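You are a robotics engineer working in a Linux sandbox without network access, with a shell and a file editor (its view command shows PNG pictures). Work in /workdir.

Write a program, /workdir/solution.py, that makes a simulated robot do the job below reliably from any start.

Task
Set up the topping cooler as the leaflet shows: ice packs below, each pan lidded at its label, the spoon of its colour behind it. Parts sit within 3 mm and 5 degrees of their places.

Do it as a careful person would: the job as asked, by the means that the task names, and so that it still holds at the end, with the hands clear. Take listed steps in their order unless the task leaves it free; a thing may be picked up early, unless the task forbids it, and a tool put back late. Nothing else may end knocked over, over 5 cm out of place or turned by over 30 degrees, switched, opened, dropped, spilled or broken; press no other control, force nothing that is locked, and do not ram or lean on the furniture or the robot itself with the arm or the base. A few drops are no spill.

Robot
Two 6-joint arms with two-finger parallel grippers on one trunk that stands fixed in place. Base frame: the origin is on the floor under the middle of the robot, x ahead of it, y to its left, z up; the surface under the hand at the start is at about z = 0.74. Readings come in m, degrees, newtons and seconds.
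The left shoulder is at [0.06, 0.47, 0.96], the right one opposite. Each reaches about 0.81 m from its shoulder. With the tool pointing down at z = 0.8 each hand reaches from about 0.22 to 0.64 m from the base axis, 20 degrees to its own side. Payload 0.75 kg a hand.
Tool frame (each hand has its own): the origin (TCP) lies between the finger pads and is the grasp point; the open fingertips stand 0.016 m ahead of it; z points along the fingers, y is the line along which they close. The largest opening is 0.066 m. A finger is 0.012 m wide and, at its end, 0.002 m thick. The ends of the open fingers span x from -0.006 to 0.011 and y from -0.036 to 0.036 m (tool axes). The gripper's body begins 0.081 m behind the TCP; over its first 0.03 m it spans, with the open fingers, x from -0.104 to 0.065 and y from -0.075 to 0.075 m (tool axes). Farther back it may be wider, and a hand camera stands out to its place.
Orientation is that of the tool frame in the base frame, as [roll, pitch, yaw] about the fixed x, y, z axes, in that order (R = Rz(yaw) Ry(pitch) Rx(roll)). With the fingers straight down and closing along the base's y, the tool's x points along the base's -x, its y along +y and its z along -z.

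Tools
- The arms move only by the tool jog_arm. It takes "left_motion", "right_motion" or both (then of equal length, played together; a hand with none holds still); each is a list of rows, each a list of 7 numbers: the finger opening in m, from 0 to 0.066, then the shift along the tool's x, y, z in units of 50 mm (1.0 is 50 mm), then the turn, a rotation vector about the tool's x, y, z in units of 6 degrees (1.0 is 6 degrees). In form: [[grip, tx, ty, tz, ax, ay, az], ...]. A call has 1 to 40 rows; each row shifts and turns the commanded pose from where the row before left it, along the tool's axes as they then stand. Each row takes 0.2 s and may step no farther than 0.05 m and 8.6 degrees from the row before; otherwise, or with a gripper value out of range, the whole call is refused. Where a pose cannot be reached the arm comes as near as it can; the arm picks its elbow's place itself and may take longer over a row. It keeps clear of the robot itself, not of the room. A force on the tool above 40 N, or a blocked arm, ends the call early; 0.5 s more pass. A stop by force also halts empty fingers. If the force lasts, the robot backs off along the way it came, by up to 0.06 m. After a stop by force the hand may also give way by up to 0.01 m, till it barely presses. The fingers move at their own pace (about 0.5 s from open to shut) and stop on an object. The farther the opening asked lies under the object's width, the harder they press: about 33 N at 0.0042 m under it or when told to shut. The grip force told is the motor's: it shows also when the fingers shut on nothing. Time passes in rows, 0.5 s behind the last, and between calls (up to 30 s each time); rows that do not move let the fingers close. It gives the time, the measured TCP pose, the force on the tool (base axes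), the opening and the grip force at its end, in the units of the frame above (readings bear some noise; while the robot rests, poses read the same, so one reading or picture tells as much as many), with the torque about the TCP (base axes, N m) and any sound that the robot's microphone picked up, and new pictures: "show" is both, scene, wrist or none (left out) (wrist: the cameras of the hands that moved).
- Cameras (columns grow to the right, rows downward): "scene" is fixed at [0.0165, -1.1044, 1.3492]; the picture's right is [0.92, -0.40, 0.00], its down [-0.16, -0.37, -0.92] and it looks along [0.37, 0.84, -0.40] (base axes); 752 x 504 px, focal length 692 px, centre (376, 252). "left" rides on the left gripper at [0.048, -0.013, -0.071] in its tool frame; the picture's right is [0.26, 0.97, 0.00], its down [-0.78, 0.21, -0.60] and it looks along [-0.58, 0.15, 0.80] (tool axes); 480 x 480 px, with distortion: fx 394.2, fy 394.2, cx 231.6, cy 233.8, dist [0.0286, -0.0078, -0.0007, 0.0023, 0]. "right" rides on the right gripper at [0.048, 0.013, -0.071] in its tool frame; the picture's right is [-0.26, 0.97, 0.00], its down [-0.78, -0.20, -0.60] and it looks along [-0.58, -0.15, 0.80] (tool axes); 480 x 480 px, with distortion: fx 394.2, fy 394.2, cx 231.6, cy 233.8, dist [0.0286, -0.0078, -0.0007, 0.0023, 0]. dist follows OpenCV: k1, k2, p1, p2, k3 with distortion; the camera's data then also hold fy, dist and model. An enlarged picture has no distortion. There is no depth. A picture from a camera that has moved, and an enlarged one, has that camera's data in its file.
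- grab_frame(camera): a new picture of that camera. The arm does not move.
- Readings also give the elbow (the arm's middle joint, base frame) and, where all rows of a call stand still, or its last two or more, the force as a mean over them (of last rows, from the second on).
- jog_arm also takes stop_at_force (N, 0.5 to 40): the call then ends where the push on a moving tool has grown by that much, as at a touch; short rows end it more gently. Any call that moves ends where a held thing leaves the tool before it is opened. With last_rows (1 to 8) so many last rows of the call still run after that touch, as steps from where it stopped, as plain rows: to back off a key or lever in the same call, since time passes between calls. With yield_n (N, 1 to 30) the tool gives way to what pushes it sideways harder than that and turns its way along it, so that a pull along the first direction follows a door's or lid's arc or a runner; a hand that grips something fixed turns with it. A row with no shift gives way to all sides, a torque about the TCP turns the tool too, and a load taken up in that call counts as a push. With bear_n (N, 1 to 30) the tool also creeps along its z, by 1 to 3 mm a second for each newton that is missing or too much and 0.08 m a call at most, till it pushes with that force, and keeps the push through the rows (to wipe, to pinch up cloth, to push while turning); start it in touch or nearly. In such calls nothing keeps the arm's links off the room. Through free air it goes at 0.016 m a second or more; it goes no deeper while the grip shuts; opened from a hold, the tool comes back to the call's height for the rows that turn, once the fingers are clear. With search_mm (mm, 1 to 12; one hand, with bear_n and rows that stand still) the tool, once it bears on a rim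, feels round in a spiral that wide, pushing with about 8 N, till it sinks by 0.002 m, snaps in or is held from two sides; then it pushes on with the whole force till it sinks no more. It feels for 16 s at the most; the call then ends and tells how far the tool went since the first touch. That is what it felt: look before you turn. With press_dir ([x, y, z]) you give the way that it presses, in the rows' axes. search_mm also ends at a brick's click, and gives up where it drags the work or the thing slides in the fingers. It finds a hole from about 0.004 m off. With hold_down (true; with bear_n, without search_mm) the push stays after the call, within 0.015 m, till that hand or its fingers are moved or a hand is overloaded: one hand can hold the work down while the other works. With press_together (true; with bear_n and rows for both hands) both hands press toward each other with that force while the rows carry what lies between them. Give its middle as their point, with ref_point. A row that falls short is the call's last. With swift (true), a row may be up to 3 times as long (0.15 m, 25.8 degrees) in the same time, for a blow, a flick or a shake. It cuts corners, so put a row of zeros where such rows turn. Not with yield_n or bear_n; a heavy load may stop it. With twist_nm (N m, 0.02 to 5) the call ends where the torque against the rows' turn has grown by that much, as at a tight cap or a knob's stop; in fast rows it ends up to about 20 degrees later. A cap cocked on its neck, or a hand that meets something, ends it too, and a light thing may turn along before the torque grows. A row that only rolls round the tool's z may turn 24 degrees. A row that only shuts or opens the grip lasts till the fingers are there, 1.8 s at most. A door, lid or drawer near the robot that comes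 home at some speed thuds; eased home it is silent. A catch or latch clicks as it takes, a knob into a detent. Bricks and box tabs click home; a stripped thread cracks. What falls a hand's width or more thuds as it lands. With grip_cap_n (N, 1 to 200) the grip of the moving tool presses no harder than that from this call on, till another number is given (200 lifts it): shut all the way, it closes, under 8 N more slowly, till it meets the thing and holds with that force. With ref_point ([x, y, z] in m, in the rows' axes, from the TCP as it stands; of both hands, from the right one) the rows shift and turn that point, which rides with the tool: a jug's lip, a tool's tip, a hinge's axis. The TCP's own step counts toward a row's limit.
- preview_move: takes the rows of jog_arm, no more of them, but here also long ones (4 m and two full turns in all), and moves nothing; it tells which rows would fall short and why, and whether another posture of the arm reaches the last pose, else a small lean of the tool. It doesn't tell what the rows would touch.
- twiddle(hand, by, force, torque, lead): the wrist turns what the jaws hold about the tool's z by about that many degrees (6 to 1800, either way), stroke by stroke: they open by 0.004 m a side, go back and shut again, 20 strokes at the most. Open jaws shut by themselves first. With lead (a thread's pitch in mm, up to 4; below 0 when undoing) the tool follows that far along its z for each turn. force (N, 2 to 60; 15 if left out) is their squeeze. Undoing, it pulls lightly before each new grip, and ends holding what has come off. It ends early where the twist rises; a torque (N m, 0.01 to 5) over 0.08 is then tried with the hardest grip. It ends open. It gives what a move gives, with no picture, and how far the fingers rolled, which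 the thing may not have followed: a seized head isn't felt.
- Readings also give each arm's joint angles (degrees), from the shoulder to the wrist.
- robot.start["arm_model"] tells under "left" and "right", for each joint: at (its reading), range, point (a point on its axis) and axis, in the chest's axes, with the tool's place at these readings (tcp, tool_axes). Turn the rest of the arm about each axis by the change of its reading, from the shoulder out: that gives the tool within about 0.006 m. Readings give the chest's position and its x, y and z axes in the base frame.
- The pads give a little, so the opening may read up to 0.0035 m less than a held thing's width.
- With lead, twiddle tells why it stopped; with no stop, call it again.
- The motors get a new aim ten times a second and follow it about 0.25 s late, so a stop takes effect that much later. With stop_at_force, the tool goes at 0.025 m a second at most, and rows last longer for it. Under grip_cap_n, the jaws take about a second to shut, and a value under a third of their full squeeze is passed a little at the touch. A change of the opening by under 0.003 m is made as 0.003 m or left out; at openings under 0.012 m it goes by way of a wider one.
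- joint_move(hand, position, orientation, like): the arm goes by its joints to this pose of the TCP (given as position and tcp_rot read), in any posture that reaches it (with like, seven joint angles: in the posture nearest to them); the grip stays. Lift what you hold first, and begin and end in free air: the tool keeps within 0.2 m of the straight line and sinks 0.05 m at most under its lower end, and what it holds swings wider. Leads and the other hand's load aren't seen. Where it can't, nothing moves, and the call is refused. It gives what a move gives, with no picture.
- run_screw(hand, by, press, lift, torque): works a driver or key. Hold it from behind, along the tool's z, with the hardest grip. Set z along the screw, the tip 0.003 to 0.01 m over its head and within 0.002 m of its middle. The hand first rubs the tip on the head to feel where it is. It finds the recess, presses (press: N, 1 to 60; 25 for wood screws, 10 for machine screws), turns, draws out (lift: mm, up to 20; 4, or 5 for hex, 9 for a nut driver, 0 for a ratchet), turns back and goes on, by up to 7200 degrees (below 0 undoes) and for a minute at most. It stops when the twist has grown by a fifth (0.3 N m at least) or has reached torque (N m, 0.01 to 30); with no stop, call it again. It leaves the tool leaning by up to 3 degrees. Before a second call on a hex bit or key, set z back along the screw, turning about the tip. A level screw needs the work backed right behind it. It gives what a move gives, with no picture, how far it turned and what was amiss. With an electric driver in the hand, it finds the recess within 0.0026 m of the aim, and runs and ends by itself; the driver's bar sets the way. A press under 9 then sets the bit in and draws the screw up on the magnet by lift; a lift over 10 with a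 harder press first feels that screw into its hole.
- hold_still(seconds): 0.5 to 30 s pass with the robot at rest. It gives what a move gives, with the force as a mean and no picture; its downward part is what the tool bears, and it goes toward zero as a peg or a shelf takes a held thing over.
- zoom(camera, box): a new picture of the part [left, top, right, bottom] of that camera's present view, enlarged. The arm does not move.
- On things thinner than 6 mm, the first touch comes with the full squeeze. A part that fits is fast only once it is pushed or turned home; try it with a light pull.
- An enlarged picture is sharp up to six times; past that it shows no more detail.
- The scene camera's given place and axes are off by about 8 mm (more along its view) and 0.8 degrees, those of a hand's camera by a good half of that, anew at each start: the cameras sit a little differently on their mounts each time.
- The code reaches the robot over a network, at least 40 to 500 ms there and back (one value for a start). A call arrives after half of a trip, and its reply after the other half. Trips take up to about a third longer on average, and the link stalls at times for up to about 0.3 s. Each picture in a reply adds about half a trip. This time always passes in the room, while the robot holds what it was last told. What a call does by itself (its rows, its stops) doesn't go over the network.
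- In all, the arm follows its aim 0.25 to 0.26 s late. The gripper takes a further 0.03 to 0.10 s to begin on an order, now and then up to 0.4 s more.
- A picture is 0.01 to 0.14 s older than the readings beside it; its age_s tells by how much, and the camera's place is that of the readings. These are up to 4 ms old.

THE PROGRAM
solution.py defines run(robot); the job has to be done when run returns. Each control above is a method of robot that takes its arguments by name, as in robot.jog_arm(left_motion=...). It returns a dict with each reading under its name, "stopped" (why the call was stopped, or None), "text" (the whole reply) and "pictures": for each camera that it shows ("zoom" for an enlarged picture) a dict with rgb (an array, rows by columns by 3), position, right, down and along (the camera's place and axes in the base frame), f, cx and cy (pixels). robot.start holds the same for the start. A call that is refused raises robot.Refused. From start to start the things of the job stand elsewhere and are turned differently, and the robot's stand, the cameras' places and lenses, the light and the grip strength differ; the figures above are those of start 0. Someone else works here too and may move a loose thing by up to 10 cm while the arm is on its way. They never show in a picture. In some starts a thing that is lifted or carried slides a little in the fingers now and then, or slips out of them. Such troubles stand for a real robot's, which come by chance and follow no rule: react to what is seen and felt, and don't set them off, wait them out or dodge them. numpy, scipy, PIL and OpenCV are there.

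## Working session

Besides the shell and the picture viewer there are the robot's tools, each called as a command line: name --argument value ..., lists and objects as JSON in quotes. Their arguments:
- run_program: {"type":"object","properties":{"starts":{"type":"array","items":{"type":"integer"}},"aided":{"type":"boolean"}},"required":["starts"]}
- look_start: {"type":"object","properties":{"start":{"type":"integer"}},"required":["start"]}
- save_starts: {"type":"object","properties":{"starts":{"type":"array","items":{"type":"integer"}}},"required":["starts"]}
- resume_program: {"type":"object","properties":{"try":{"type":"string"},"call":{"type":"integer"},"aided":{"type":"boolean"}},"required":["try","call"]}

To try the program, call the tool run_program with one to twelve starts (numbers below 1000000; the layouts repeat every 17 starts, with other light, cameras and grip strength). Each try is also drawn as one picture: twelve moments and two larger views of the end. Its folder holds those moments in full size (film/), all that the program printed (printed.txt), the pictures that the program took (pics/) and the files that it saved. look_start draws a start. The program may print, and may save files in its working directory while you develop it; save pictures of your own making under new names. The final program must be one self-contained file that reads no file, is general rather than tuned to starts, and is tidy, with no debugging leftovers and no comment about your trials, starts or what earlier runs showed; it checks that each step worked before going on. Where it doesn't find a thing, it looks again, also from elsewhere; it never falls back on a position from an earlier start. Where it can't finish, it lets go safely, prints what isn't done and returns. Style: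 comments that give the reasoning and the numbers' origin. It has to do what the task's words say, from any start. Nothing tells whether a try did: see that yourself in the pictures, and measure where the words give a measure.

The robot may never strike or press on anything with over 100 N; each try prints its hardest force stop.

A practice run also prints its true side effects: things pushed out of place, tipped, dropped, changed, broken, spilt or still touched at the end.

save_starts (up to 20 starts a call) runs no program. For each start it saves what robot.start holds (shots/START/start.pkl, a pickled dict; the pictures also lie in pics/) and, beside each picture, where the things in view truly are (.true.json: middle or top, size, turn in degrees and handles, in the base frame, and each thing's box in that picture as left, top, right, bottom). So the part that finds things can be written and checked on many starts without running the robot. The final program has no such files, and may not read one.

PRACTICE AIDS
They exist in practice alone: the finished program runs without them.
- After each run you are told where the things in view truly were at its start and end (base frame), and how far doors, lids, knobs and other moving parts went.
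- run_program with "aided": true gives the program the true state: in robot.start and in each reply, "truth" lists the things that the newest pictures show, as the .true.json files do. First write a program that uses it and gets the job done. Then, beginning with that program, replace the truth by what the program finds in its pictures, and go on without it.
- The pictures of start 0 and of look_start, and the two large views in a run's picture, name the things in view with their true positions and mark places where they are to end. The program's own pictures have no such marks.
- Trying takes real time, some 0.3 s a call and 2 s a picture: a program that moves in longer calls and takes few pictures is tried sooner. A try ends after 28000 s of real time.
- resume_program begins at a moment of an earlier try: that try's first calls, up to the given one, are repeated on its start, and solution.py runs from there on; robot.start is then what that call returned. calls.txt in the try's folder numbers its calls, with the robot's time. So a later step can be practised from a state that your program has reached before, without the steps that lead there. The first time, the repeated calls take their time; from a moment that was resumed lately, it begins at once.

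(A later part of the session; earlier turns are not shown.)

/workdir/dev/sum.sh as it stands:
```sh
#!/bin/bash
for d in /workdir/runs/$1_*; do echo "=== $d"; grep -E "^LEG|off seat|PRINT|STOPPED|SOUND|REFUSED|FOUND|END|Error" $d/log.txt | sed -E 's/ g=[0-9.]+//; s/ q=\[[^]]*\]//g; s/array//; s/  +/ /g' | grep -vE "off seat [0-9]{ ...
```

```bash
cd /workdir; dev/sum.sh 022
```

```text
=== /workdir/runs/022_start1
LEG call 49 t=120 ice pack right at [0.36 0.102 0.741] c=0.6 tilt=20F -> seat [ 0.531 -0.078 0.753] c=0.4 tilt=20F
 off seat 1.9 0.2 [-1.21 -0.429 -1.376] TRUE (([-1., -1., 0.]), 90.0, 0)
LEG call 94 t=196 ice pack left at [0.48 0.206 0.738] c=1.3 tilt=20F -> seat [0.528 0.038 0.752] c=1.4 tilt=20F
 off seat 1.3 1.0 [-0.673 0.56 -1.023] TRUE (([-1., 1., 0.]), 90.0, 0)
LEG call 143 t=262 frame left at [0.756 0.324 0.739] c=0.8 tilt=30F -> spot [0.4 0.2 0.74] c=0.6 tilt=30F
LEG call 177 t=311 frame left at [0.4 0.2 0.74] c=0.4 tilt=30F -> seat [ 0.529 -0.02 0.799] c=0.6 tilt=30F
 off seat 1.0 0.1 [ 0.229 -0.947 -0.215] TRUE (([ 0., -1., 0.]), -90.0, 0)
LEG call 213 t=357 brown pan right at [ 0.485 -0.307 0.741] c=0.3 tilt=20F -> seat [ 0.531 -0.099 0.777] c=0.3 tilt=20F
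 off seat 1.9 0.2 [-1.82 -0.286 -0.388] TRUE (([-2., -2., 0.]), -90.0, 0)
LEG call 268 t=425 blue pan right at [ 0.505 -0.201 0.741] c=1.5 tilt=0 -> spot [0.3 0. 0.74] c=0.4 tilt=0
LEG call 288 t=458 blue pan right at [ 0.3 -0. 0.741] c=0.4 tilt=30F -> seat [ 0.529 -0.021 0.777] c=0.8 tilt=30F
PRINT no clear way for the right arm; trying again
PRINT no clear way for the right arm; trying again
PRINT no clear way for the right arm; trying again
PRINT no clear way for the right arm; trying again
PRINT no clear way for the right arm; trying again
PRINT no clear way for the right arm; trying again
PRINT no clear way for the right arm; trying again
PRINT no clear way for the right arm; trying again
PRINT no clear way for the right arm; trying again
PRINT no clear way for the right arm; trying again
PRINT no clear way for the right arm; trying again
PRINT no clear way for the right arm; trying again
PRINT no clear way for the right arm; trying again
PRINT Not finished: the blue pan could not be seated
END 308 490.7 486.43285751342773
=== /workdir/runs/022_start2
LEG call 85 t=196 ice pack left at [0.427 0.279 0.74 ] c=0.4 tilt=30F -> seat [0.529 0.01 0.753] c=2.3 tilt=30F
 off seat 1.5 1.2 [ 0.858 -0.059 -1.199] TRUE (([ 0., -0., 0.]), 89.0, 0)
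LEG call 128 t=252 ice pack left at [0.54 0.319 0.739] c=0.3 tilt=10F -> seat [0.529 0.127 0.753] c=0.3 tilt=10F
 off seat 1.2 0.7 [ 0.752 -0.617 -0.724] TRUE (([0., 0., 0.]), -90.0, 0)
LEG call 155 t=285 frame left at [0.775 0.389 0.74 ] c=1.5 tilt=41F -> spot [0.35 0.2 0.74] c=0.7 tilt=41F
PRINT the frame does not show in the fingers; trying again
PRINT the frame does not show in the fingers; trying again
PRINT the frame does not show in the fingers; trying again
PRINT the frame does not show in the fingers; trying again
PRINT the frame does not show in the fingers; trying again
PRINT the frame does not show in the fingers; trying again
PRINT the frame does not show in the fingers; trying again
PRINT the frame does not show in the fingers; trying again
PRINT the frame does not show in the fingers; trying again
PRINT the frame does not show in the fingers; trying again
PRINT the frame does not show in the fingers; trying again
PRINT the frame does not show in the fingers; trying again
PRINT the frame does not show in the fingers; trying again
PRINT the frame does not show in the fingers; trying again
PRINT Not finished: the frame could not be seated
END 220 377.4 382.23759841918945
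=== /workdir/runs/022_start3
LEG call 49 t=122 ice pack left at [0.494 0.276 0.739] c=0.3 tilt=10F -> spot [0.4 0.2 0.74] c=0.3 tilt=10F
LEG call 70 t=172 ice pack left at [0.4 0.2 0.739] c=0.7 tilt=40F -> seat [0.583 0.006 0.765] c=10.1 tilt=31F
 off seat 7.2 11.9 [0.942 0.884 7.083] TRUE (([0., 1., 0.]), -90.0, 0)
LEG call 127 t=243 ice pack left at [0.586 0.008 0.761] c=3.4 tilt=27F -> spot [ 0.3 -0.12 0.74] c=0.4 tilt=30F
PRINT no clear way for the left arm; trying again
LEG call 128 t=250 ice pack left at [0.586 0.008 0.761] c=3.4 tilt=27F -> spot [ 0.3 -0.12 0.74] c=0.4 tilt=30F
PRINT no clear way for the left arm; trying again
LEG call 129 t=254 ice pack left at [0.586 0.008 0.761] c=3.4 tilt=27F -> spot [ 0.3 -0.12 0.74] c=0.4 tilt=30F
PRINT no clear way for the left arm; trying again
LEG call 130 t=260 ice pack left at [0.586 0.008 0.761] c=3.4 tilt=27F -> spot [ 0.3 -0.12 0.74] c=0.4 tilt=30F
 off seat 2.1 4.9 [-0.212 1.547 -1.458] TRUE (([0., 1., 0.]), -90.0, 0)
PRINT no hand can take the ice pack; trying again
PRINT no hand can take the ice pack; trying again
PRINT no hand can take the ice pack; trying again
PRINT no hand can take the ice pack; trying again
PRINT no hand can take the ice pack; trying again
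PRINT no hand can take the ice pack; trying again
PRINT no hand can take the ice pack; trying again
PRINT no hand can take the ice pack; trying again
PRINT Not finished: the ice pack could not be seated
END 139 279.5 363.58228635787964
```

```bash
cd /workdir; ls; ls src dev; wc -l src/*; cat build.sh; cat src/p1_geometry.py src/p2_shapes.py
```

```text
build.sh
dev
pics
runs
shots
solution.py
src
src_013
start0
dev:
base.py
cal.pkl
e1.py
e10.py
e11.py
e2.py
e3.py
e4.py
e5.py
e6.py
e7.py
e8.py
e9.py
err5.pkl
hooks.py
lib.py
m0.png
m1.png
m12.png
m2.png
m3.png
models.py
mont.py
o.pkl
o1.txt
o2.txt
plot.py
sum.sh
t1.py
t10.py
t11.py
t12.py
t13.py
t14.py
t15.py
t16.py
t17.py
t18.py
t19.py
t2.py
t20.py
t21.py
t22.py
t23.py
t24.py
t3.py
t4.py
t5.py
t6.py
t7.py
t8.py
t9.py
vis.py

src:
p1_geometry.py
p2_shapes.py
p3_belief.py
p4_vision.py
p5_arm.py
p6_world.py
p7_search.py
p8_plan.py
p9a_hands.py
p9b_job.py
  139 src/p1_geometry.py
  222 src/p2_shapes.py
   79 src/p3_belief.py
  169 src/p4_vision.py
  217 src/p5_arm.py
  349 src/p6_world.py
  222 src/p7_search.py
  196 src/p8_plan.py
  180 src/p9a_hands.py
  198 src/p9b_job.py
 1971 total
#!/bin/bash
cd /workdir; if [ -n "$1" ]; then cat src/p[1-9]*.py dev/hooks.py dev/$1.py > solution.py; else cat src/p[1-9]*.py > solution.py; fi
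"""Sets up the topping cooler in the leaflet's order: ice packs, frame, pans, lids, spoons.

The joint readings are off by degrees, while the parts have about a millimetre of play.  So the
program first calibrates both arms on the cooler, and from then on measures every part by fitting
its edges to the pictures: before it is taken, in the fingers, and after it is let go.  Neither arm
reaches all places; a part that has to change hands or grip is set down on a free spot in between.

Lengths are in m and angles in rad, except in the drawings of the parts and the hand (mm).  The
parts' sizes were measured with the cameras; the robot's are those of its description.
"""
import copy
import itertools
from collections import namedtuple

import cv2
import numpy as np
from scipy.linalg import block_diag
from scipy.spatial import ConvexHull, cKDTree
from scipy.spatial.transform import Rotation

MM, DEG = 1e-3, np.pi / 180
TABLE = 0.74        # height of the counter
OPEN = 0.066        # widest opening of the fingers
UP = np.array([0.0, 0.0, 1.0])


class Trouble(Exception):
    """A step could not be done; the text says which."""


class Lost(Trouble):
    """A thing is not where it was thought to be."""

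    def __init__(self, thing, how='is not where it was'):
        super().__init__(f'the {thing.name} {how}')
        self.thing = thing


# ---------------------------------------------------------------------------- poses

def pose(position=(0, 0, 0), rotation=np.eye(3)):
    T = np.eye(4)
    T[:3, :3], T[:3, 3] = rotation, position
    return T


def inv(T):
    return pose(-T[:3, :3].T @ T[:3, 3], T[:3, :3].T)


def apply(T, points):
    return np.asarray(points) @ T[:3, :3].T + T[:3, 3]


def unit(v):
    v = np.asarray(v, float)
    return v / np.maximum(np.linalg.norm(v, axis=-1, keepdims=True), 1e-12)


def rot(vector):
    return cv2.Rodrigues(np.asarray(vector, float))[0]


def rotvec(R):
    return Rotation.from_matrix(R).as_rotvec()


def rot_y(a):
    c, s = np.cos(a), np.sin(a)
    return np.array([[c, 0, s], [0, 1, 0], [-s, 0, c]])


def rot_z(a):
    c, s = np.cos(a), np.sin(a)
    return np.array([[c, -s, 0], [s, c, 0], [0, 0, 1]])


def twist(d):
    """The pose for a shift d[:3] and a turn d[3:]."""
    return pose(d[:3], rot(d[3:]))


def between(A, B):
    """Shift and turn from pose A to pose B, in the axes of A."""
    D = inv(A) @ B
    return np.r_[D[:3, 3], rotvec(D[:3, :3])]


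def shifted(T, shift):
    return pose(T[:3, 3] + shift, T[:3, :3])


def on_table(x, y, yaw):
    return pose((x, y, TABLE), rot_z(yaw))


def yaw_of(T):
    return np.arctan2(-T[0, 1], T[1, 1])


def lean(heading, tilt):
    """Tool axes with the fingers down, then leaning by tilt toward heading; they close level."""
    return rot_z(heading) @ rot_y(-tilt) @ np.diag([-1.0, 1, -1])


def sigmas(mm, degrees):
    """Six standard deviations from mm and degrees (each one number or three)."""
    return np.r_[np.ones(3) * mm * MM, np.ones(3) * degrees * DEG]


def box_distance(points, boxes):
    """Signed distance of each point from the nearest of the boxes [[low, high], ...]."""
    d = np.abs(points[:, None] - boxes.mean(1)) - (boxes[:, 1] - boxes[:, 0]) / 2
    return (np.linalg.norm(np.maximum(d, 0), axis=2) + np.minimum(d.max(2), 0)).min(1)


def behind_boxes(points, eye, boxes, grow):
    """Which points are hidden from the eye by the boxes, each grown by that much."""
    boxes = boxes[((boxes[:, 1] - boxes[:, 0]) > -2 * grow).all(1)]
    ray = (eye - points)[:, None]
    ray[np.abs(ray) < 1e-9] = 1e-9
    a, b = (boxes[:, 0] - grow - points[:, None]) / ray, (boxes[:, 1] + grow - points[:, None]) / ray
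    enter, leave = np.minimum(a, b).max(2), np.maximum(a, b).min(2)
    return ((enter < leave) & (leave > 0) & (enter < 1)).any(1)


def corners(low, high):
    return np.array(list(itertools.product(*zip(low, high))), float).reshape(2, 2, 2, 3)


def skin(block, spacing):
    """Points on the faces of a block that is given by its 2 x 2 x 2 corners."""
    counts = [int(np.linalg.norm(np.diff(block, axis=k), axis=-1).max() / spacing) + 2 for k in range(3)]
    t = np.stack(np.meshgrid(*[np.linspace(0, 1, n) for n in counts]), -1).reshape(-1, 3)
    t = t[((t == 0) | (t == 1)).any(1)]
    w = np.stack([1 - t, t], -1)
    return np.einsum('ni,nj,nk,ijkx->nx', w[:, 0], w[:, 1], w[:, 2], block)


# ---------------------------------------------------------------------------- drawings of the parts

# How the colour just inside an edge differs from that just outside, as a direction in RGB.
ANY, LIGHT, DARK, PALE, CYAN = (0, 0, 0), (1, 1, 1), (-1, -1, -1), (0.2, 0.5, 1), (-1, 0.2, 0.6)
PITCH = 79          # mm from one label, pan or spoon slot to the next
WELL = -14          # mm from the cooler's middle to the middle of its well
SLOTS = 76          # mm from the cooler's middle back to the spoon slots
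FLOOR, SLOT_FLOOR, LEDGE, RIM = 12, 16, 58, 72      # heights in the cooler, mm


class Shape:
    """A part's straight edges (for the cameras) and solid boxes (for hiding and for clearance).

    The origin is the middle of the part's underside.  Each edge has the normals of its two faces,
    and shows as 'outline', 'crease', 'both', or as a 'mark' painted on the first face.
    """

    def __init__(self, roundness=0.4):
        self.roundness = roundness * MM     # how far the edges lie inside the boxes
        self.edges, self.boxes = [], []

    def edge(self, a, b, face, side, show='outline', radius=0, tint=ANY):
        self.edges.append((np.multiply(a, MM), np.multiply(b, MM), unit(face), unit(side),
                           show, radius * MM, unit(tint)))

    def ring(self, x, y, hx, hy, z, up=1, out=1, cut=1, sides='xXyY', slope=0, bevel=0, **kind):
        """Level edges of a rectangle, of a top or underside (up), of a block or a hole (out)."""
        for name in sides:
            s = 1 if name.isupper() else -1
            if name in 'xX':
                a, b, n = (x + s * hx, y - hy + cut, z), (x + s * hx, y + hy - cut, z), (s, 0, 0)
            else:
                a, b, n = (x - hx + cut, y + s * hy, z), (x + hx - cut, y + s * hy, z), (0, s, 0)
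            n = np.multiply(n, out)
            self.edge(a, b, up * UP + bevel * n, n + slope * up * UP, **kind)

    def posts(self, x, y, hx, hy, low, high, radius=0, ends=(-1, 1), **kind):
        """Upright edges of a block."""
        for a, b in itertools.product(ends, (-1, 1)):
            foot = (x + a * (hx - radius), y + b * (hy - radius))
            self.edge((*foot, low), (*foot, high), (a, 0, 0), (0, b, 0), radius=radius, **kind)

    def hull(self, points):
        """The edges of a faceted convex body."""
        hull = ConvexHull(points)
        normals = hull.equations[:, :3]
        for i, k in itertools.product(range(len(normals)), range(3)):
            j = hull.neighbors[i, k]
            if i < j and normals[i] @ normals[j] < np.cos(3 * DEG):
                self.edge(*hull.points[np.delete(hull.simplices[i], k)], normals[i], normals[j])

    def box(self, x, y, hx, hy, low, high):
        self.boxes.append(np.array([[x - hx, y - hy, low], [x + hx, y + hy, high]]) * MM)

    def done(self):
        self.a, self.b, self.face, self.side, self.show, self.radius, self.tint = map(np.array, zip(*self.edges))
        self.boxes = np.array(self.boxes).reshape(-1, 2, 3)
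        if len(self.boxes):
            self.bounds = np.array([self.boxes[:, 0].min(0), self.boxes[:, 1].max(0)])
            self.middle = self.bounds.mean(0)
            self.size = np.linalg.norm(self.bounds[1] - self.bounds[0])
            self.corners = corners(*self.bounds).reshape(8, 3)
            self.skin = np.concatenate([skin(corners(*b), 14 * MM) for b in self.boxes])
        return self


def draw_cooler():
    """The labels face -x."""
    s = Shape()
    s.ring(WELL, 0, 76, 131, RIM, cut=8, sides='xyY', tint=DARK)
    s.ring(WELL, 0, 76, 131, RIM, cut=8, sides='xyY', show='crease', tint=LIGHT)
    s.ring(WELL, 0, 68, 123, RIM, out=-1, cut=6, tint=LIGHT)
    s.ring(WELL, 0, 66, 121, RIM - 2, out=-1, cut=6, show='crease', tint=LIGHT, bevel=1)
    s.ring(WELL, 0, 60, 115, LEDGE, out=-1, cut=8, show='both', tint=LIGHT)
    s.ring(WELL, 0, 72.7, 127.7, 0, up=-1, cut=8, sides='xyY', slope=-0.3, tint=DARK)
    s.posts(WELL, 0, 76, 131, 12, 70, radius=6, tint=DARK)
    s.ring(SLOTS, 0, 14, 110, RIM, sides='XyY', cut=2, tint=DARK)
    s.posts(SLOTS, 0, 14, 110, 2, 70, ends=(1,), tint=DARK)
    for y in (-PITCH, 0, PITCH):
        s.ring(SLOTS, y, 6.6, 14.6, RIM, out=-1, show='both', tint=LIGHT)
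        # A label is 70 x 35 with a white field of 66.5 x 14.4.
        for (w, h, tint), k in itertools.product(((35, 17.5, ANY), (33.2, 7.2, LIGHT)), (-1, 1)):
            x, z = -90.7, 44.8
            s.edge((x, y - w + 1, z + k * h), (x, y + w - 1, z + k * h), (-1, 0, 0), (0, 0, k), 'mark', tint=tint)
            s.edge((x, y + k * w, z - h + 1), (x, y + k * w, z + h - 1), (-1, 0, 0), (0, k, 0), 'mark', tint=tint)
    ribs = [(WELL + a * 31.5, b * 58, 3, 40) for a in (-1, 1) for b in (-1, 1)] + [(WELL, 0, 30, 4)]
    for x, y, hx, hy in ribs:
        s.ring(x, y, hx - 1.5, hy - 1.5, FLOOR + 6, slope=1, cut=0.5, tint=LIGHT)
        s.ring(x, y, hx, hy, FLOOR + 4, bevel=1, cut=0.5, show='both', tint=LIGHT)
        s.box(x, y, hx, hy, FLOOR, FLOOR + 6)
    for k in (-1, 1):
        s.box(WELL + k * 71.5, 0, 4.5, 131, 10, RIM)
        s.box(WELL, k * 126.5, 76, 4.5, 10, RIM)
        s.box(WELL + k * 66.5, 0, 6.5, 128, 0, LEDGE)
        s.box(WELL, k * 121.5, 73, 6.5, 0, LEDGE)
    s.box(SLOTS, 0, 14, 110, 0, RIM)
    s.box(WELL, 0, 73, 128, 0, FLOOR)
    return s.done()


def draw_ice():
    s = Shape(roundness=2)
    s.ring(0, 0, 48.5, 23, 16, cut=2, radius=4, tint=CYAN)
    s.ring(0, 0, 48.5, 23, 4, up=-1, cut=2, radius=4, tint=CYAN)
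    s.posts(0, 0, 52.5, 27, 4, 16, radius=5, tint=CYAN)
    s.box(0, 0, 52.5, 27, 0, 20)
    return s.done()


def draw_frame():
    s = Shape()
    s.ring(0, 0, 120, 65, 12, show='both')
    s.ring(0, 0, 120, 65, 0, up=-1)
    s.posts(0, 0, 120, 65, 1, 11)
    for x in (-PITCH, 0, PITCH):
        s.ring(x, 0, 25.4, 51.4, 12, out=-1, show='both')
        s.ring(x, 0, 25.4, 51.4, 0, up=-1, out=-1)
    for k in (-1, 1):
        s.box(0, k * 58.2, 120, 6.8, 0, 12)
        s.box(k * 112.2, 0, 7.8, 65, 0, 12)
        s.box(k * PITCH / 2, 0, 14.1, 65, 0, 12)
    return s.done()


def draw_pan():
    """A coloured collar, which rests on the frame, over a white tub."""
    s = Shape(roundness=1.6)
    s.ring(0, 0, 55, 29, 60, cut=5, show='both')
    s.ring(0, 0, 52.6, 27, 60, out=-1, cut=4, tint=LIGHT)
    s.ring(0, 0, 55, 29, 34, up=-1, cut=5)
    s.posts(0, 0, 55, 29, 36, 58, radius=5)
    s.posts(0, 0, 50, 24, 12, 32, radius=3)
    s.ring(0, 0, 48, 22, 0, up=-1, slope=-0.3, cut=5, tint=LIGHT)
    s.box(0, 0, 55, 29, 34, 60)
    s.box(0, 0, 50, 24, 0, 36)
    return s.done()


def draw_lid():
    """A milky plate with a skirt below, which goes into the pan, and a white knob."""
    s = Shape(roundness=1.5)
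    s.ring(0, 0, 55, 29, 10, cut=5, tint=PALE)
    s.ring(0, 0, 55, 29, 6, up=-1, cut=5, tint=PALE)
    s.ring(0, 0, 16, 7, 26, cut=3, show='both', tint=LIGHT)
    s.posts(0, 0, 16, 7, 11, 24, radius=3.5)
    s.ring(0, 0, 16, 7, 10, up=-1, cut=3)
    s.box(0, 0, 55, 29, 6, 10)
    s.box(0, 0, 50, 24, 0, 6)
    s.box(0, 0, 16, 7, 10, 26)
    return s.done()


def draw_spoon():
    """Standing on the tip of its oval bowl, which is open toward -x; the handle has cut corners."""
    s = Shape(roundness=1.5)
    sections = ((2.8, 4.5, 130), (4.9, 6.8, 126), (4.8, 5.75, 49.3), (2.1, 2.6, 37.7))
    s.hull([(a * u * x, b * v * y, z) for x, y, z in sections for a in (-1, 1) for b in (-1, 1)
            for u, v in ((1, 0.8), (0.8, 1))])
    s.hull([(x, 13.1 * size * np.sin(a), 20 - 20.2 * size * np.cos(a))
            for x, size in ((-5.1, 1), (0.9, 0.85), (4.9, 0.39)) for a in np.arange(16) * np.pi / 8])
    s.box(0, 0, 4.9, 6.4, 44, 130)
    s.box(-3.7, 0, 1.4, 13, 0, 40)
    return s.done()


def draw_stand():
    s = Shape()
    s.ring(0, 0, 60.2, 20.2, 50, tint=PALE)
    s.posts(0, 0, 60.2, 20.2, 7, 49, tint=PALE)
    s.ring(0, 0, 65, 28, 0, up=-1)
    s.ring(0, 0, 65, 28, 5)
    for x in (-45, 0, 45):
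        s.ring(x, 0, 6.6, 14.4, 50, out=-1, show='both', tint=LIGHT)
    s.box(0, 0, 60, 20, 0, 50)
    s.box(0, 0, 65, 28, 0, 5)
    return s.done()


def draw_leaflet():
    """A board that faces -x and leans back; for clearance it is a flight of steps."""
    s = Shape(roundness=40)
    foot, top = np.array([-95.0, 0, 3]), np.array([49.0, 0, 273])
    slant, half = top - foot, np.array([0, 210, 0])
    face = np.cross(slant, half)
    s.edge(foot - half, foot + half, face, -slant, 'mark', tint=PALE)
    s.edge(top - half, top + half, face, slant, 'mark')
    for k in (-1, 1):
        s.edge(foot + k * half, top + k * half, face, k * half, 'mark', tint=PALE)
    for t in np.arange(12) / 12:
        x = foot[0] + t * slant[0]
        s.box((x + 97) / 2, 0, (97 - x) / 2, 210, 0, (t + 1 / 12) * top[2])
    return s.done()


def finger_point(side, opening, depth, across, outer):
    """A point (mm, tool axes) on a long edge of a finger, depth mm behind its tip.

    The tips stand 16 mm ahead of the TCP.  The tapers are those of the fingers' outlines in the
    hand cameras.
    """
    width = 4.9 + depth * (0.228 if outer else 0.337)
    thickness = 2.55 + 0.365 * min(depth, 52) if outer else 0.089 * depth
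    return np.array([2.25 + across * width, side * (opening / MM / 2 + 0.17 + thickness), 16 - depth])


def draw_fingers(opening):
    """The three edges of each finger that make its outline in its own hand's camera."""
    s = Shape()
    for side in (-1, 1):
        def at(*where):
            return finger_point(side, opening, *where)
        facing = (1, 0, -1)
        s.edge(at(2, -1, False), at(45, -1, False), facing, (0, -side, 0), 'mark', tint=DARK)
        s.edge(at(2, 1, True), at(28, 1, True), facing, (1, side, 1), 'mark', tint=DARK)
        s.edge(at(0, -0.8, False), at(0, 0.8, False), facing, (0, -side, 1), 'mark', tint=DARK)
    return s.done()


SHAPES = {'cooler': draw_cooler(), 'ice pack': draw_ice(), 'frame': draw_frame(), 'pan': draw_pan(),
          'lid': draw_lid(), 'spoon': draw_spoon(), 'stand': draw_stand(), 'leaflet': draw_leaflet()}
```

```bash
cd /workdir; cat src/p3_belief.py src/p4_vision.py
```

```text
# ---------------------------------------------------------------------------- estimation

class Unknown:
    """Six estimated numbers: a pose (corrected in its own axes) or six joint angles."""

    def __init__(self, value, index):
        self.value, self.index = value, index

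    def plus(self, d):
        return self.value + d if self.value.ndim == 1 else self.value @ twist(d)


class Belief:
    """A Kalman filter over the arms' errors, the cameras' mounts and the things' poses."""

    # What is left of a picture's pose when all else is right: the readings' own unsteadiness.
    JITTER = np.diag(sigmas(0.12, 0.04) ** 2)

    def __init__(self):
        self.cov, self.unknowns = np.zeros((0, 0)), []

    def new(self, value, sigma):
        unknown = Unknown(value, np.arange(6) + len(self.cov))
        self.cov = block_diag(self.cov, np.diag(np.square(sigma)))
        self.unknowns.append(unknown)
        return unknown

    def forget(self, unknown, sigma, about=np.eye(4), keep=0.0):
        """Let an unknown change by sigma, keeping that share of what is known of it.

        For a pose, sigma holds in the axes and about the origin of the frame 'about'.
        """
        R, p = about[:3, :3], about[:3, 3]
        A = np.block([[R, np.cross(p, R.T).T], [np.zeros((3, 3)), R]])
        self.cov[unknown.index] *= keep
        self.cov[:, unknown.index] *= keep
        self.cov[np.ix_(unknown.index, unknown.index)] += A @ np.diag(np.square(sigma)) @ A.T

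    def snapshot(self):
        return self.cov.copy(), [(unknown, unknown.value) for unknown in self.unknowns]

    def restore(self, snapshot):
        self.cov, self.unknowns = snapshot[0].copy(), [unknown for unknown, _ in snapshot[1]]
        for unknown, value in snapshot[1]:
            unknown.value = value

    def linearise(self, model, unknowns):
        """The pose that model() gives, and how it changes with everything estimated."""
        M, J = model(), np.zeros((6, len(self.cov)))
        back = inv(M)
        for unknown in unknowns:
            saved = unknown.value
            for column, d in zip(unknown.index, np.eye(6) * 1e-5):
                unknown.value = unknown.plus(d)
                D = back @ model()
                J[:, column] = np.array([*D[:3, 3], D[2, 1], D[0, 2], D[1, 0]]) / 1e-5
                unknown.value = saved
        return M, J

    def expect(self, model, unknowns):
        M, J = self.linearise(model, unknowns)
        return M, J @ self.cov @ J.T + self.JITTER

    def fuse(self, model, unknowns, found, information):
        """Take in a fit.  It has weighed the expectation already, so the state is moved onto it."""
        saved = [u.value for u in self.unknowns]
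        step = np.zeros(len(self.cov))
        for _ in range(3):
            M, J = self.linearise(model, unknowns)
            PJ = self.cov @ J.T
            C = J @ PJ + self.JITTER
            step = PJ @ np.linalg.solve(C, between(M, found) + J @ step)
            for unknown, value in zip(self.unknowns, saved):
                unknown.value = value
                unknown.value = unknown.plus(step[unknown.index])
        self.cov -= PJ @ np.linalg.solve(np.eye(6) + information @ C, information) @ PJ.T
        self.cov = (self.cov + self.cov.T) / 2


# ---------------------------------------------------------------------------- pictures

Samples = namedtuple('Samples', 'edge point pixel normal tint')
Fit = namedtuple('Fit', 'pose information support count')


def camera_pose(picture):
    u, _, v = np.linalg.svd(np.c_[picture['right'], picture['down'], picture['along']])
    return pose(picture['position'], u @ v)


class View:
    """An undistorted picture, with the camera's name and both arms' readings at its time."""

    def __init__(self, picture, camera, readings):
        self.camera, self.readings = camera, readings
        self.depth = self.classes = None        # worked out when first needed
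        rgb, self.f = picture['rgb'], picture['f']
        self.centre = np.array([picture['cx'], picture['cy']]) - 0.5    # given from the pixel's corner
        self.size = np.array(rgb.shape[1::-1])
        if 'dist' in picture:
            ideal = np.array([[self.f, 0, self.centre[0]], [0, self.f, self.centre[1]], [0, 0, 1]])
            lens = ideal.copy()
            lens[1, 1] = picture.get('fy', self.f)
            maps = cv2.initUndistortRectifyMap(lens, np.array(picture['dist'], float), None, ideal,
                                               rgb.shape[1::-1], cv2.CV_32FC1)
            rgb = cv2.remap(rgb, *maps, cv2.INTER_CUBIC, borderMode=cv2.BORDER_REPLICATE)
        self.image = cv2.GaussianBlur(rgb.astype(np.float32), (0, 0), 0.7)
        # Most of any picture is plain surface, so the median slope is that of the grain.
        slope = np.linalg.norm(self.image[::3, 2:] - self.image[::3, :-2], axis=2) / 2
        self.grain = max(float(np.median(slope)), 0.6)

    def project(self, points):
        """Pixels of points that are given in the camera's axes."""
        return points[..., :2] / np.maximum(points[..., 2:], 1e-3) * self.f + self.centre

    def colours(self, pixels, image=None):
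        pixels = pixels.astype(np.float32)
        return cv2.remap(self.image if image is None else image, pixels[..., 0], pixels[..., 1],
                         cv2.INTER_LINEAR, borderMode=cv2.BORDER_REPLICATE)

    def inside(self, points, border=4):
        pixel = self.project(points)
        return (points[..., 2] > 0.02) & (pixel > border).all(-1) & (pixel < self.size - 1 - border).all(-1)


def edge_samples(shape, view, M, visible, spacing=7):
    """Points every few pixels along the edges that should show when the shape is at M in the camera."""
    eye = inv(M)[:3, 3]
    sight = unit(eye - (shape.a + shape.b) / 2)
    face, side = (sight * shape.face).sum(1), (sight * shape.side).sum(1)
    outline, crease = (face > 0) != (side > 0), (face > 0.1) & (side > 0.1)
    shows = np.select([shape.show == 'mark', shape.show == 'outline', shape.show == 'crease'],
                      [face > 0.15, outline, crease], outline | crease)
    length = np.linalg.norm(view.project(apply(M, shape.a)) - view.project(apply(M, shape.b)), axis=1)
    counts = np.where(shows, np.clip(length / spacing, 1, 80), 0).astype(int)
    edge = np.repeat(np.arange(len(counts)), counts)
    t = np.concatenate([(np.arange(n) + 0.5) / max(n, 1) for n in counts])
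    run = (shape.b - shape.a)[edge]
    point = shape.a[edge] + run * t[:, None]
    # Outward, as the camera sees it: a rounded edge shows one radius that way from its axis.
    outward = unit(np.cross(run, eye - point))
    flat = ((shape.show == 'mark') | ~outline)[:, None]
    outward *= np.sign((outward * np.where(flat, shape.side, shape.face + shape.side)[edge]).sum(1))[:, None]
    point = point + outward * shape.radius[edge, None]
    keep = view.inside(apply(M, point)) & ~behind_boxes(point, eye, shape.boxes, -shape.roundness)
    keep[keep] = visible(apply(M, point[keep]))
    edge, point, run, outward = edge[keep], point[keep], run[keep], outward[keep]
    pixel = view.project(apply(M, point))
    normal = unit(view.project(apply(M, point + unit(run) * MM)) - pixel)[:, ::-1] * (-1, 1)
    normal *= np.sign(((view.project(apply(M, point + outward * MM)) - pixel) * normal).sum(1))[:, None]
    return Samples(edge, point, pixel, normal, shape.tint[edge])


def edge_jacobian(view, M, samples):
    """How far each sample moves across its edge, in pixels, as the shape shifts and turns."""
    p, n = apply(M, samples.point), samples.normal
    g = (np.c_[n, -(n * p[:, :2]).sum(1) / p[:, 2]] * view.f / p[:, 2:]) @ M[:3, :3]
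    return np.c_[g, np.cross(samples.point, g)]


def edge_peaks(view, samples, reach):
    """For each sample and each pixel within reach across its edge: how sure an edge is there
    (0 to 1), and its exact offset."""
    steps = np.arange(-reach - 2, reach + 3)
    line = samples.pixel[:, None] + steps[:, None] * samples.normal[:, None]
    along = (samples.normal[:, ::-1] * (1, -1))[:, None]
    profile = sum(view.colours(line + k * along) for k in (-2, 0, 2)) / 3
    drop = (profile[:, :-2] - profile[:, 2:]) / 2
    slope = np.where(samples.tint.any(1)[:, None], np.maximum((drop * samples.tint[:, None]).sum(2), 0),
                     np.linalg.norm(drop, axis=2))
    before, here, after = slope[:, :-2], slope[:, 1:-1], slope[:, 2:]
    excess = np.maximum(here - 1.3 * view.grain, 0) * ((here >= before) & (here > after))
    exact = steps[2:-2] + np.clip((before - after) / 2 / np.minimum(before - 2 * here + after, -1e-6), -1, 1)
    return excess / (excess + 3 + 2 * view.grain), exact


def search_edges(shape, view, M, cov, visible):
    """The pose within the expected scatter at which most of the shape's edges meet edges.

    Parts have parallel edges a few mm apart, which trap a plain descent.  So a crowd of guesses
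    climbs on the edge evidence, first smeared widely, then ever less.
    """
    samples = edge_samples(shape, view, M, visible, spacing=11)
    if len(samples.edge) < 8:
        return M, 0
    J = edge_jacobian(view, M, samples)
    scatter = np.sqrt(np.einsum('ij,jk,ik->i', J, cov, J).mean())
    if scatter < 0.9:
        return M, 0
    reach = int(min(4 * scatter + 4, 130))
    evidence = edge_peaks(view, samples, reach)[0].astype(np.float32)
    weight = np.bincount(samples.edge)[samples.edge] ** -0.5       # short edges count too
    weight /= weight.sum()
    rng, precision = np.random.default_rng(0), np.linalg.inv(cov)
    crowd = rng.standard_normal((1200, 6)) @ np.linalg.cholesky(cov).T * rng.uniform(0.3, 1.5, (1200, 1))
    for smear in np.geomspace(max(scatter / 3, 1.3), 1.2, 4):
        field = evidence.copy()
        for k in range(1, min(int(2.5 * smear) + 1, reach)):
            faded = evidence * np.exp(-0.5 * (k / smear) ** 2)
            field[:, k:] = np.maximum(field[:, k:], faded[:, :-k])
            field[:, :-k] = np.maximum(field[:, :-k], faded[:, k:])
        field[:, [0, -1]] = 0

        def score(guesses):
            column = np.clip(guesses @ J.T + reach + 0.5, 0, 2 * reach).astype(int)
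            unlikely = np.einsum('ij,jk,ik->i', guesses, precision, guesses)
            return field[np.arange(len(J)), column] @ weight - 0.002 * unlikely

        stride = np.linalg.cholesky(np.linalg.inv(precision * 4 + (J.T * weight) @ J / smear ** 2))
        scores = score(crowd)
        for _ in range(6):
            trial = crowd + rng.standard_normal(crowd.shape) @ stride.T * rng.uniform(0.1, 0.9, (len(crowd), 1))
            trial_scores = score(trial)
            crowd = np.where((trial_scores > scores)[:, None], trial, crowd)
            scores = np.maximum(scores, trial_scores)
        best = np.argsort(-scores)[:len(crowd) // 3]
        crowd = np.tile(crowd[best], (2, 1))
    return M @ twist(crowd[0]), np.abs(J @ crowd[0]).max()


def fit_edges(shape, view, expected, cov, visible):
    """Fit a shape's pose in the camera to the picture; None if too little of it shows."""
    M, moved = search_edges(shape, view, expected, cov, visible)
    if moved > 15:      # the search is linear in the pose, so a long way needs a second go
        M = search_edges(shape, view, M, cov / 6, visible)[0]
    precision = np.linalg.inv(cov)
    for reach in (4, 3, 2):
        samples = edge_samples(shape, view, M, visible)
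        if len(samples.edge) < 12:
            return None
        evidence, exact = edge_peaks(view, samples, reach)
        pick = np.arange(len(evidence)), (evidence * np.exp(-(exact / reach) ** 2)).argmax(1)
        sure, offset = evidence[pick], exact[pick]
        # An edge is good to 0.3 pixel and its drawing to 0.15 mm, for all its samples alike: it
        # tells a place and a direction, however long it is.
        noise = np.hypot(0.3, 0.15 * MM * view.f / apply(M, samples.point)[:, 2])
        count = np.bincount(samples.edge)[samples.edge]
        J, start, d = edge_jacobian(view, M, samples), between(expected, M), np.zeros(6)
        for _ in range(4):
            miss = offset - J @ d
            weight = sure * 2 / np.maximum(count, 4) / (noise ** 2 + miss ** 2)
            information = (J.T * weight) @ J
            d = np.linalg.solve(information + precision, J.T @ (weight * offset) - precision @ start)
        M = M @ twist(d)
    support = np.average(sure * (np.abs(miss) < 0.6 + noise), weights=count ** -0.5)
    return Fit(M, information, float(support), len(miss))
```

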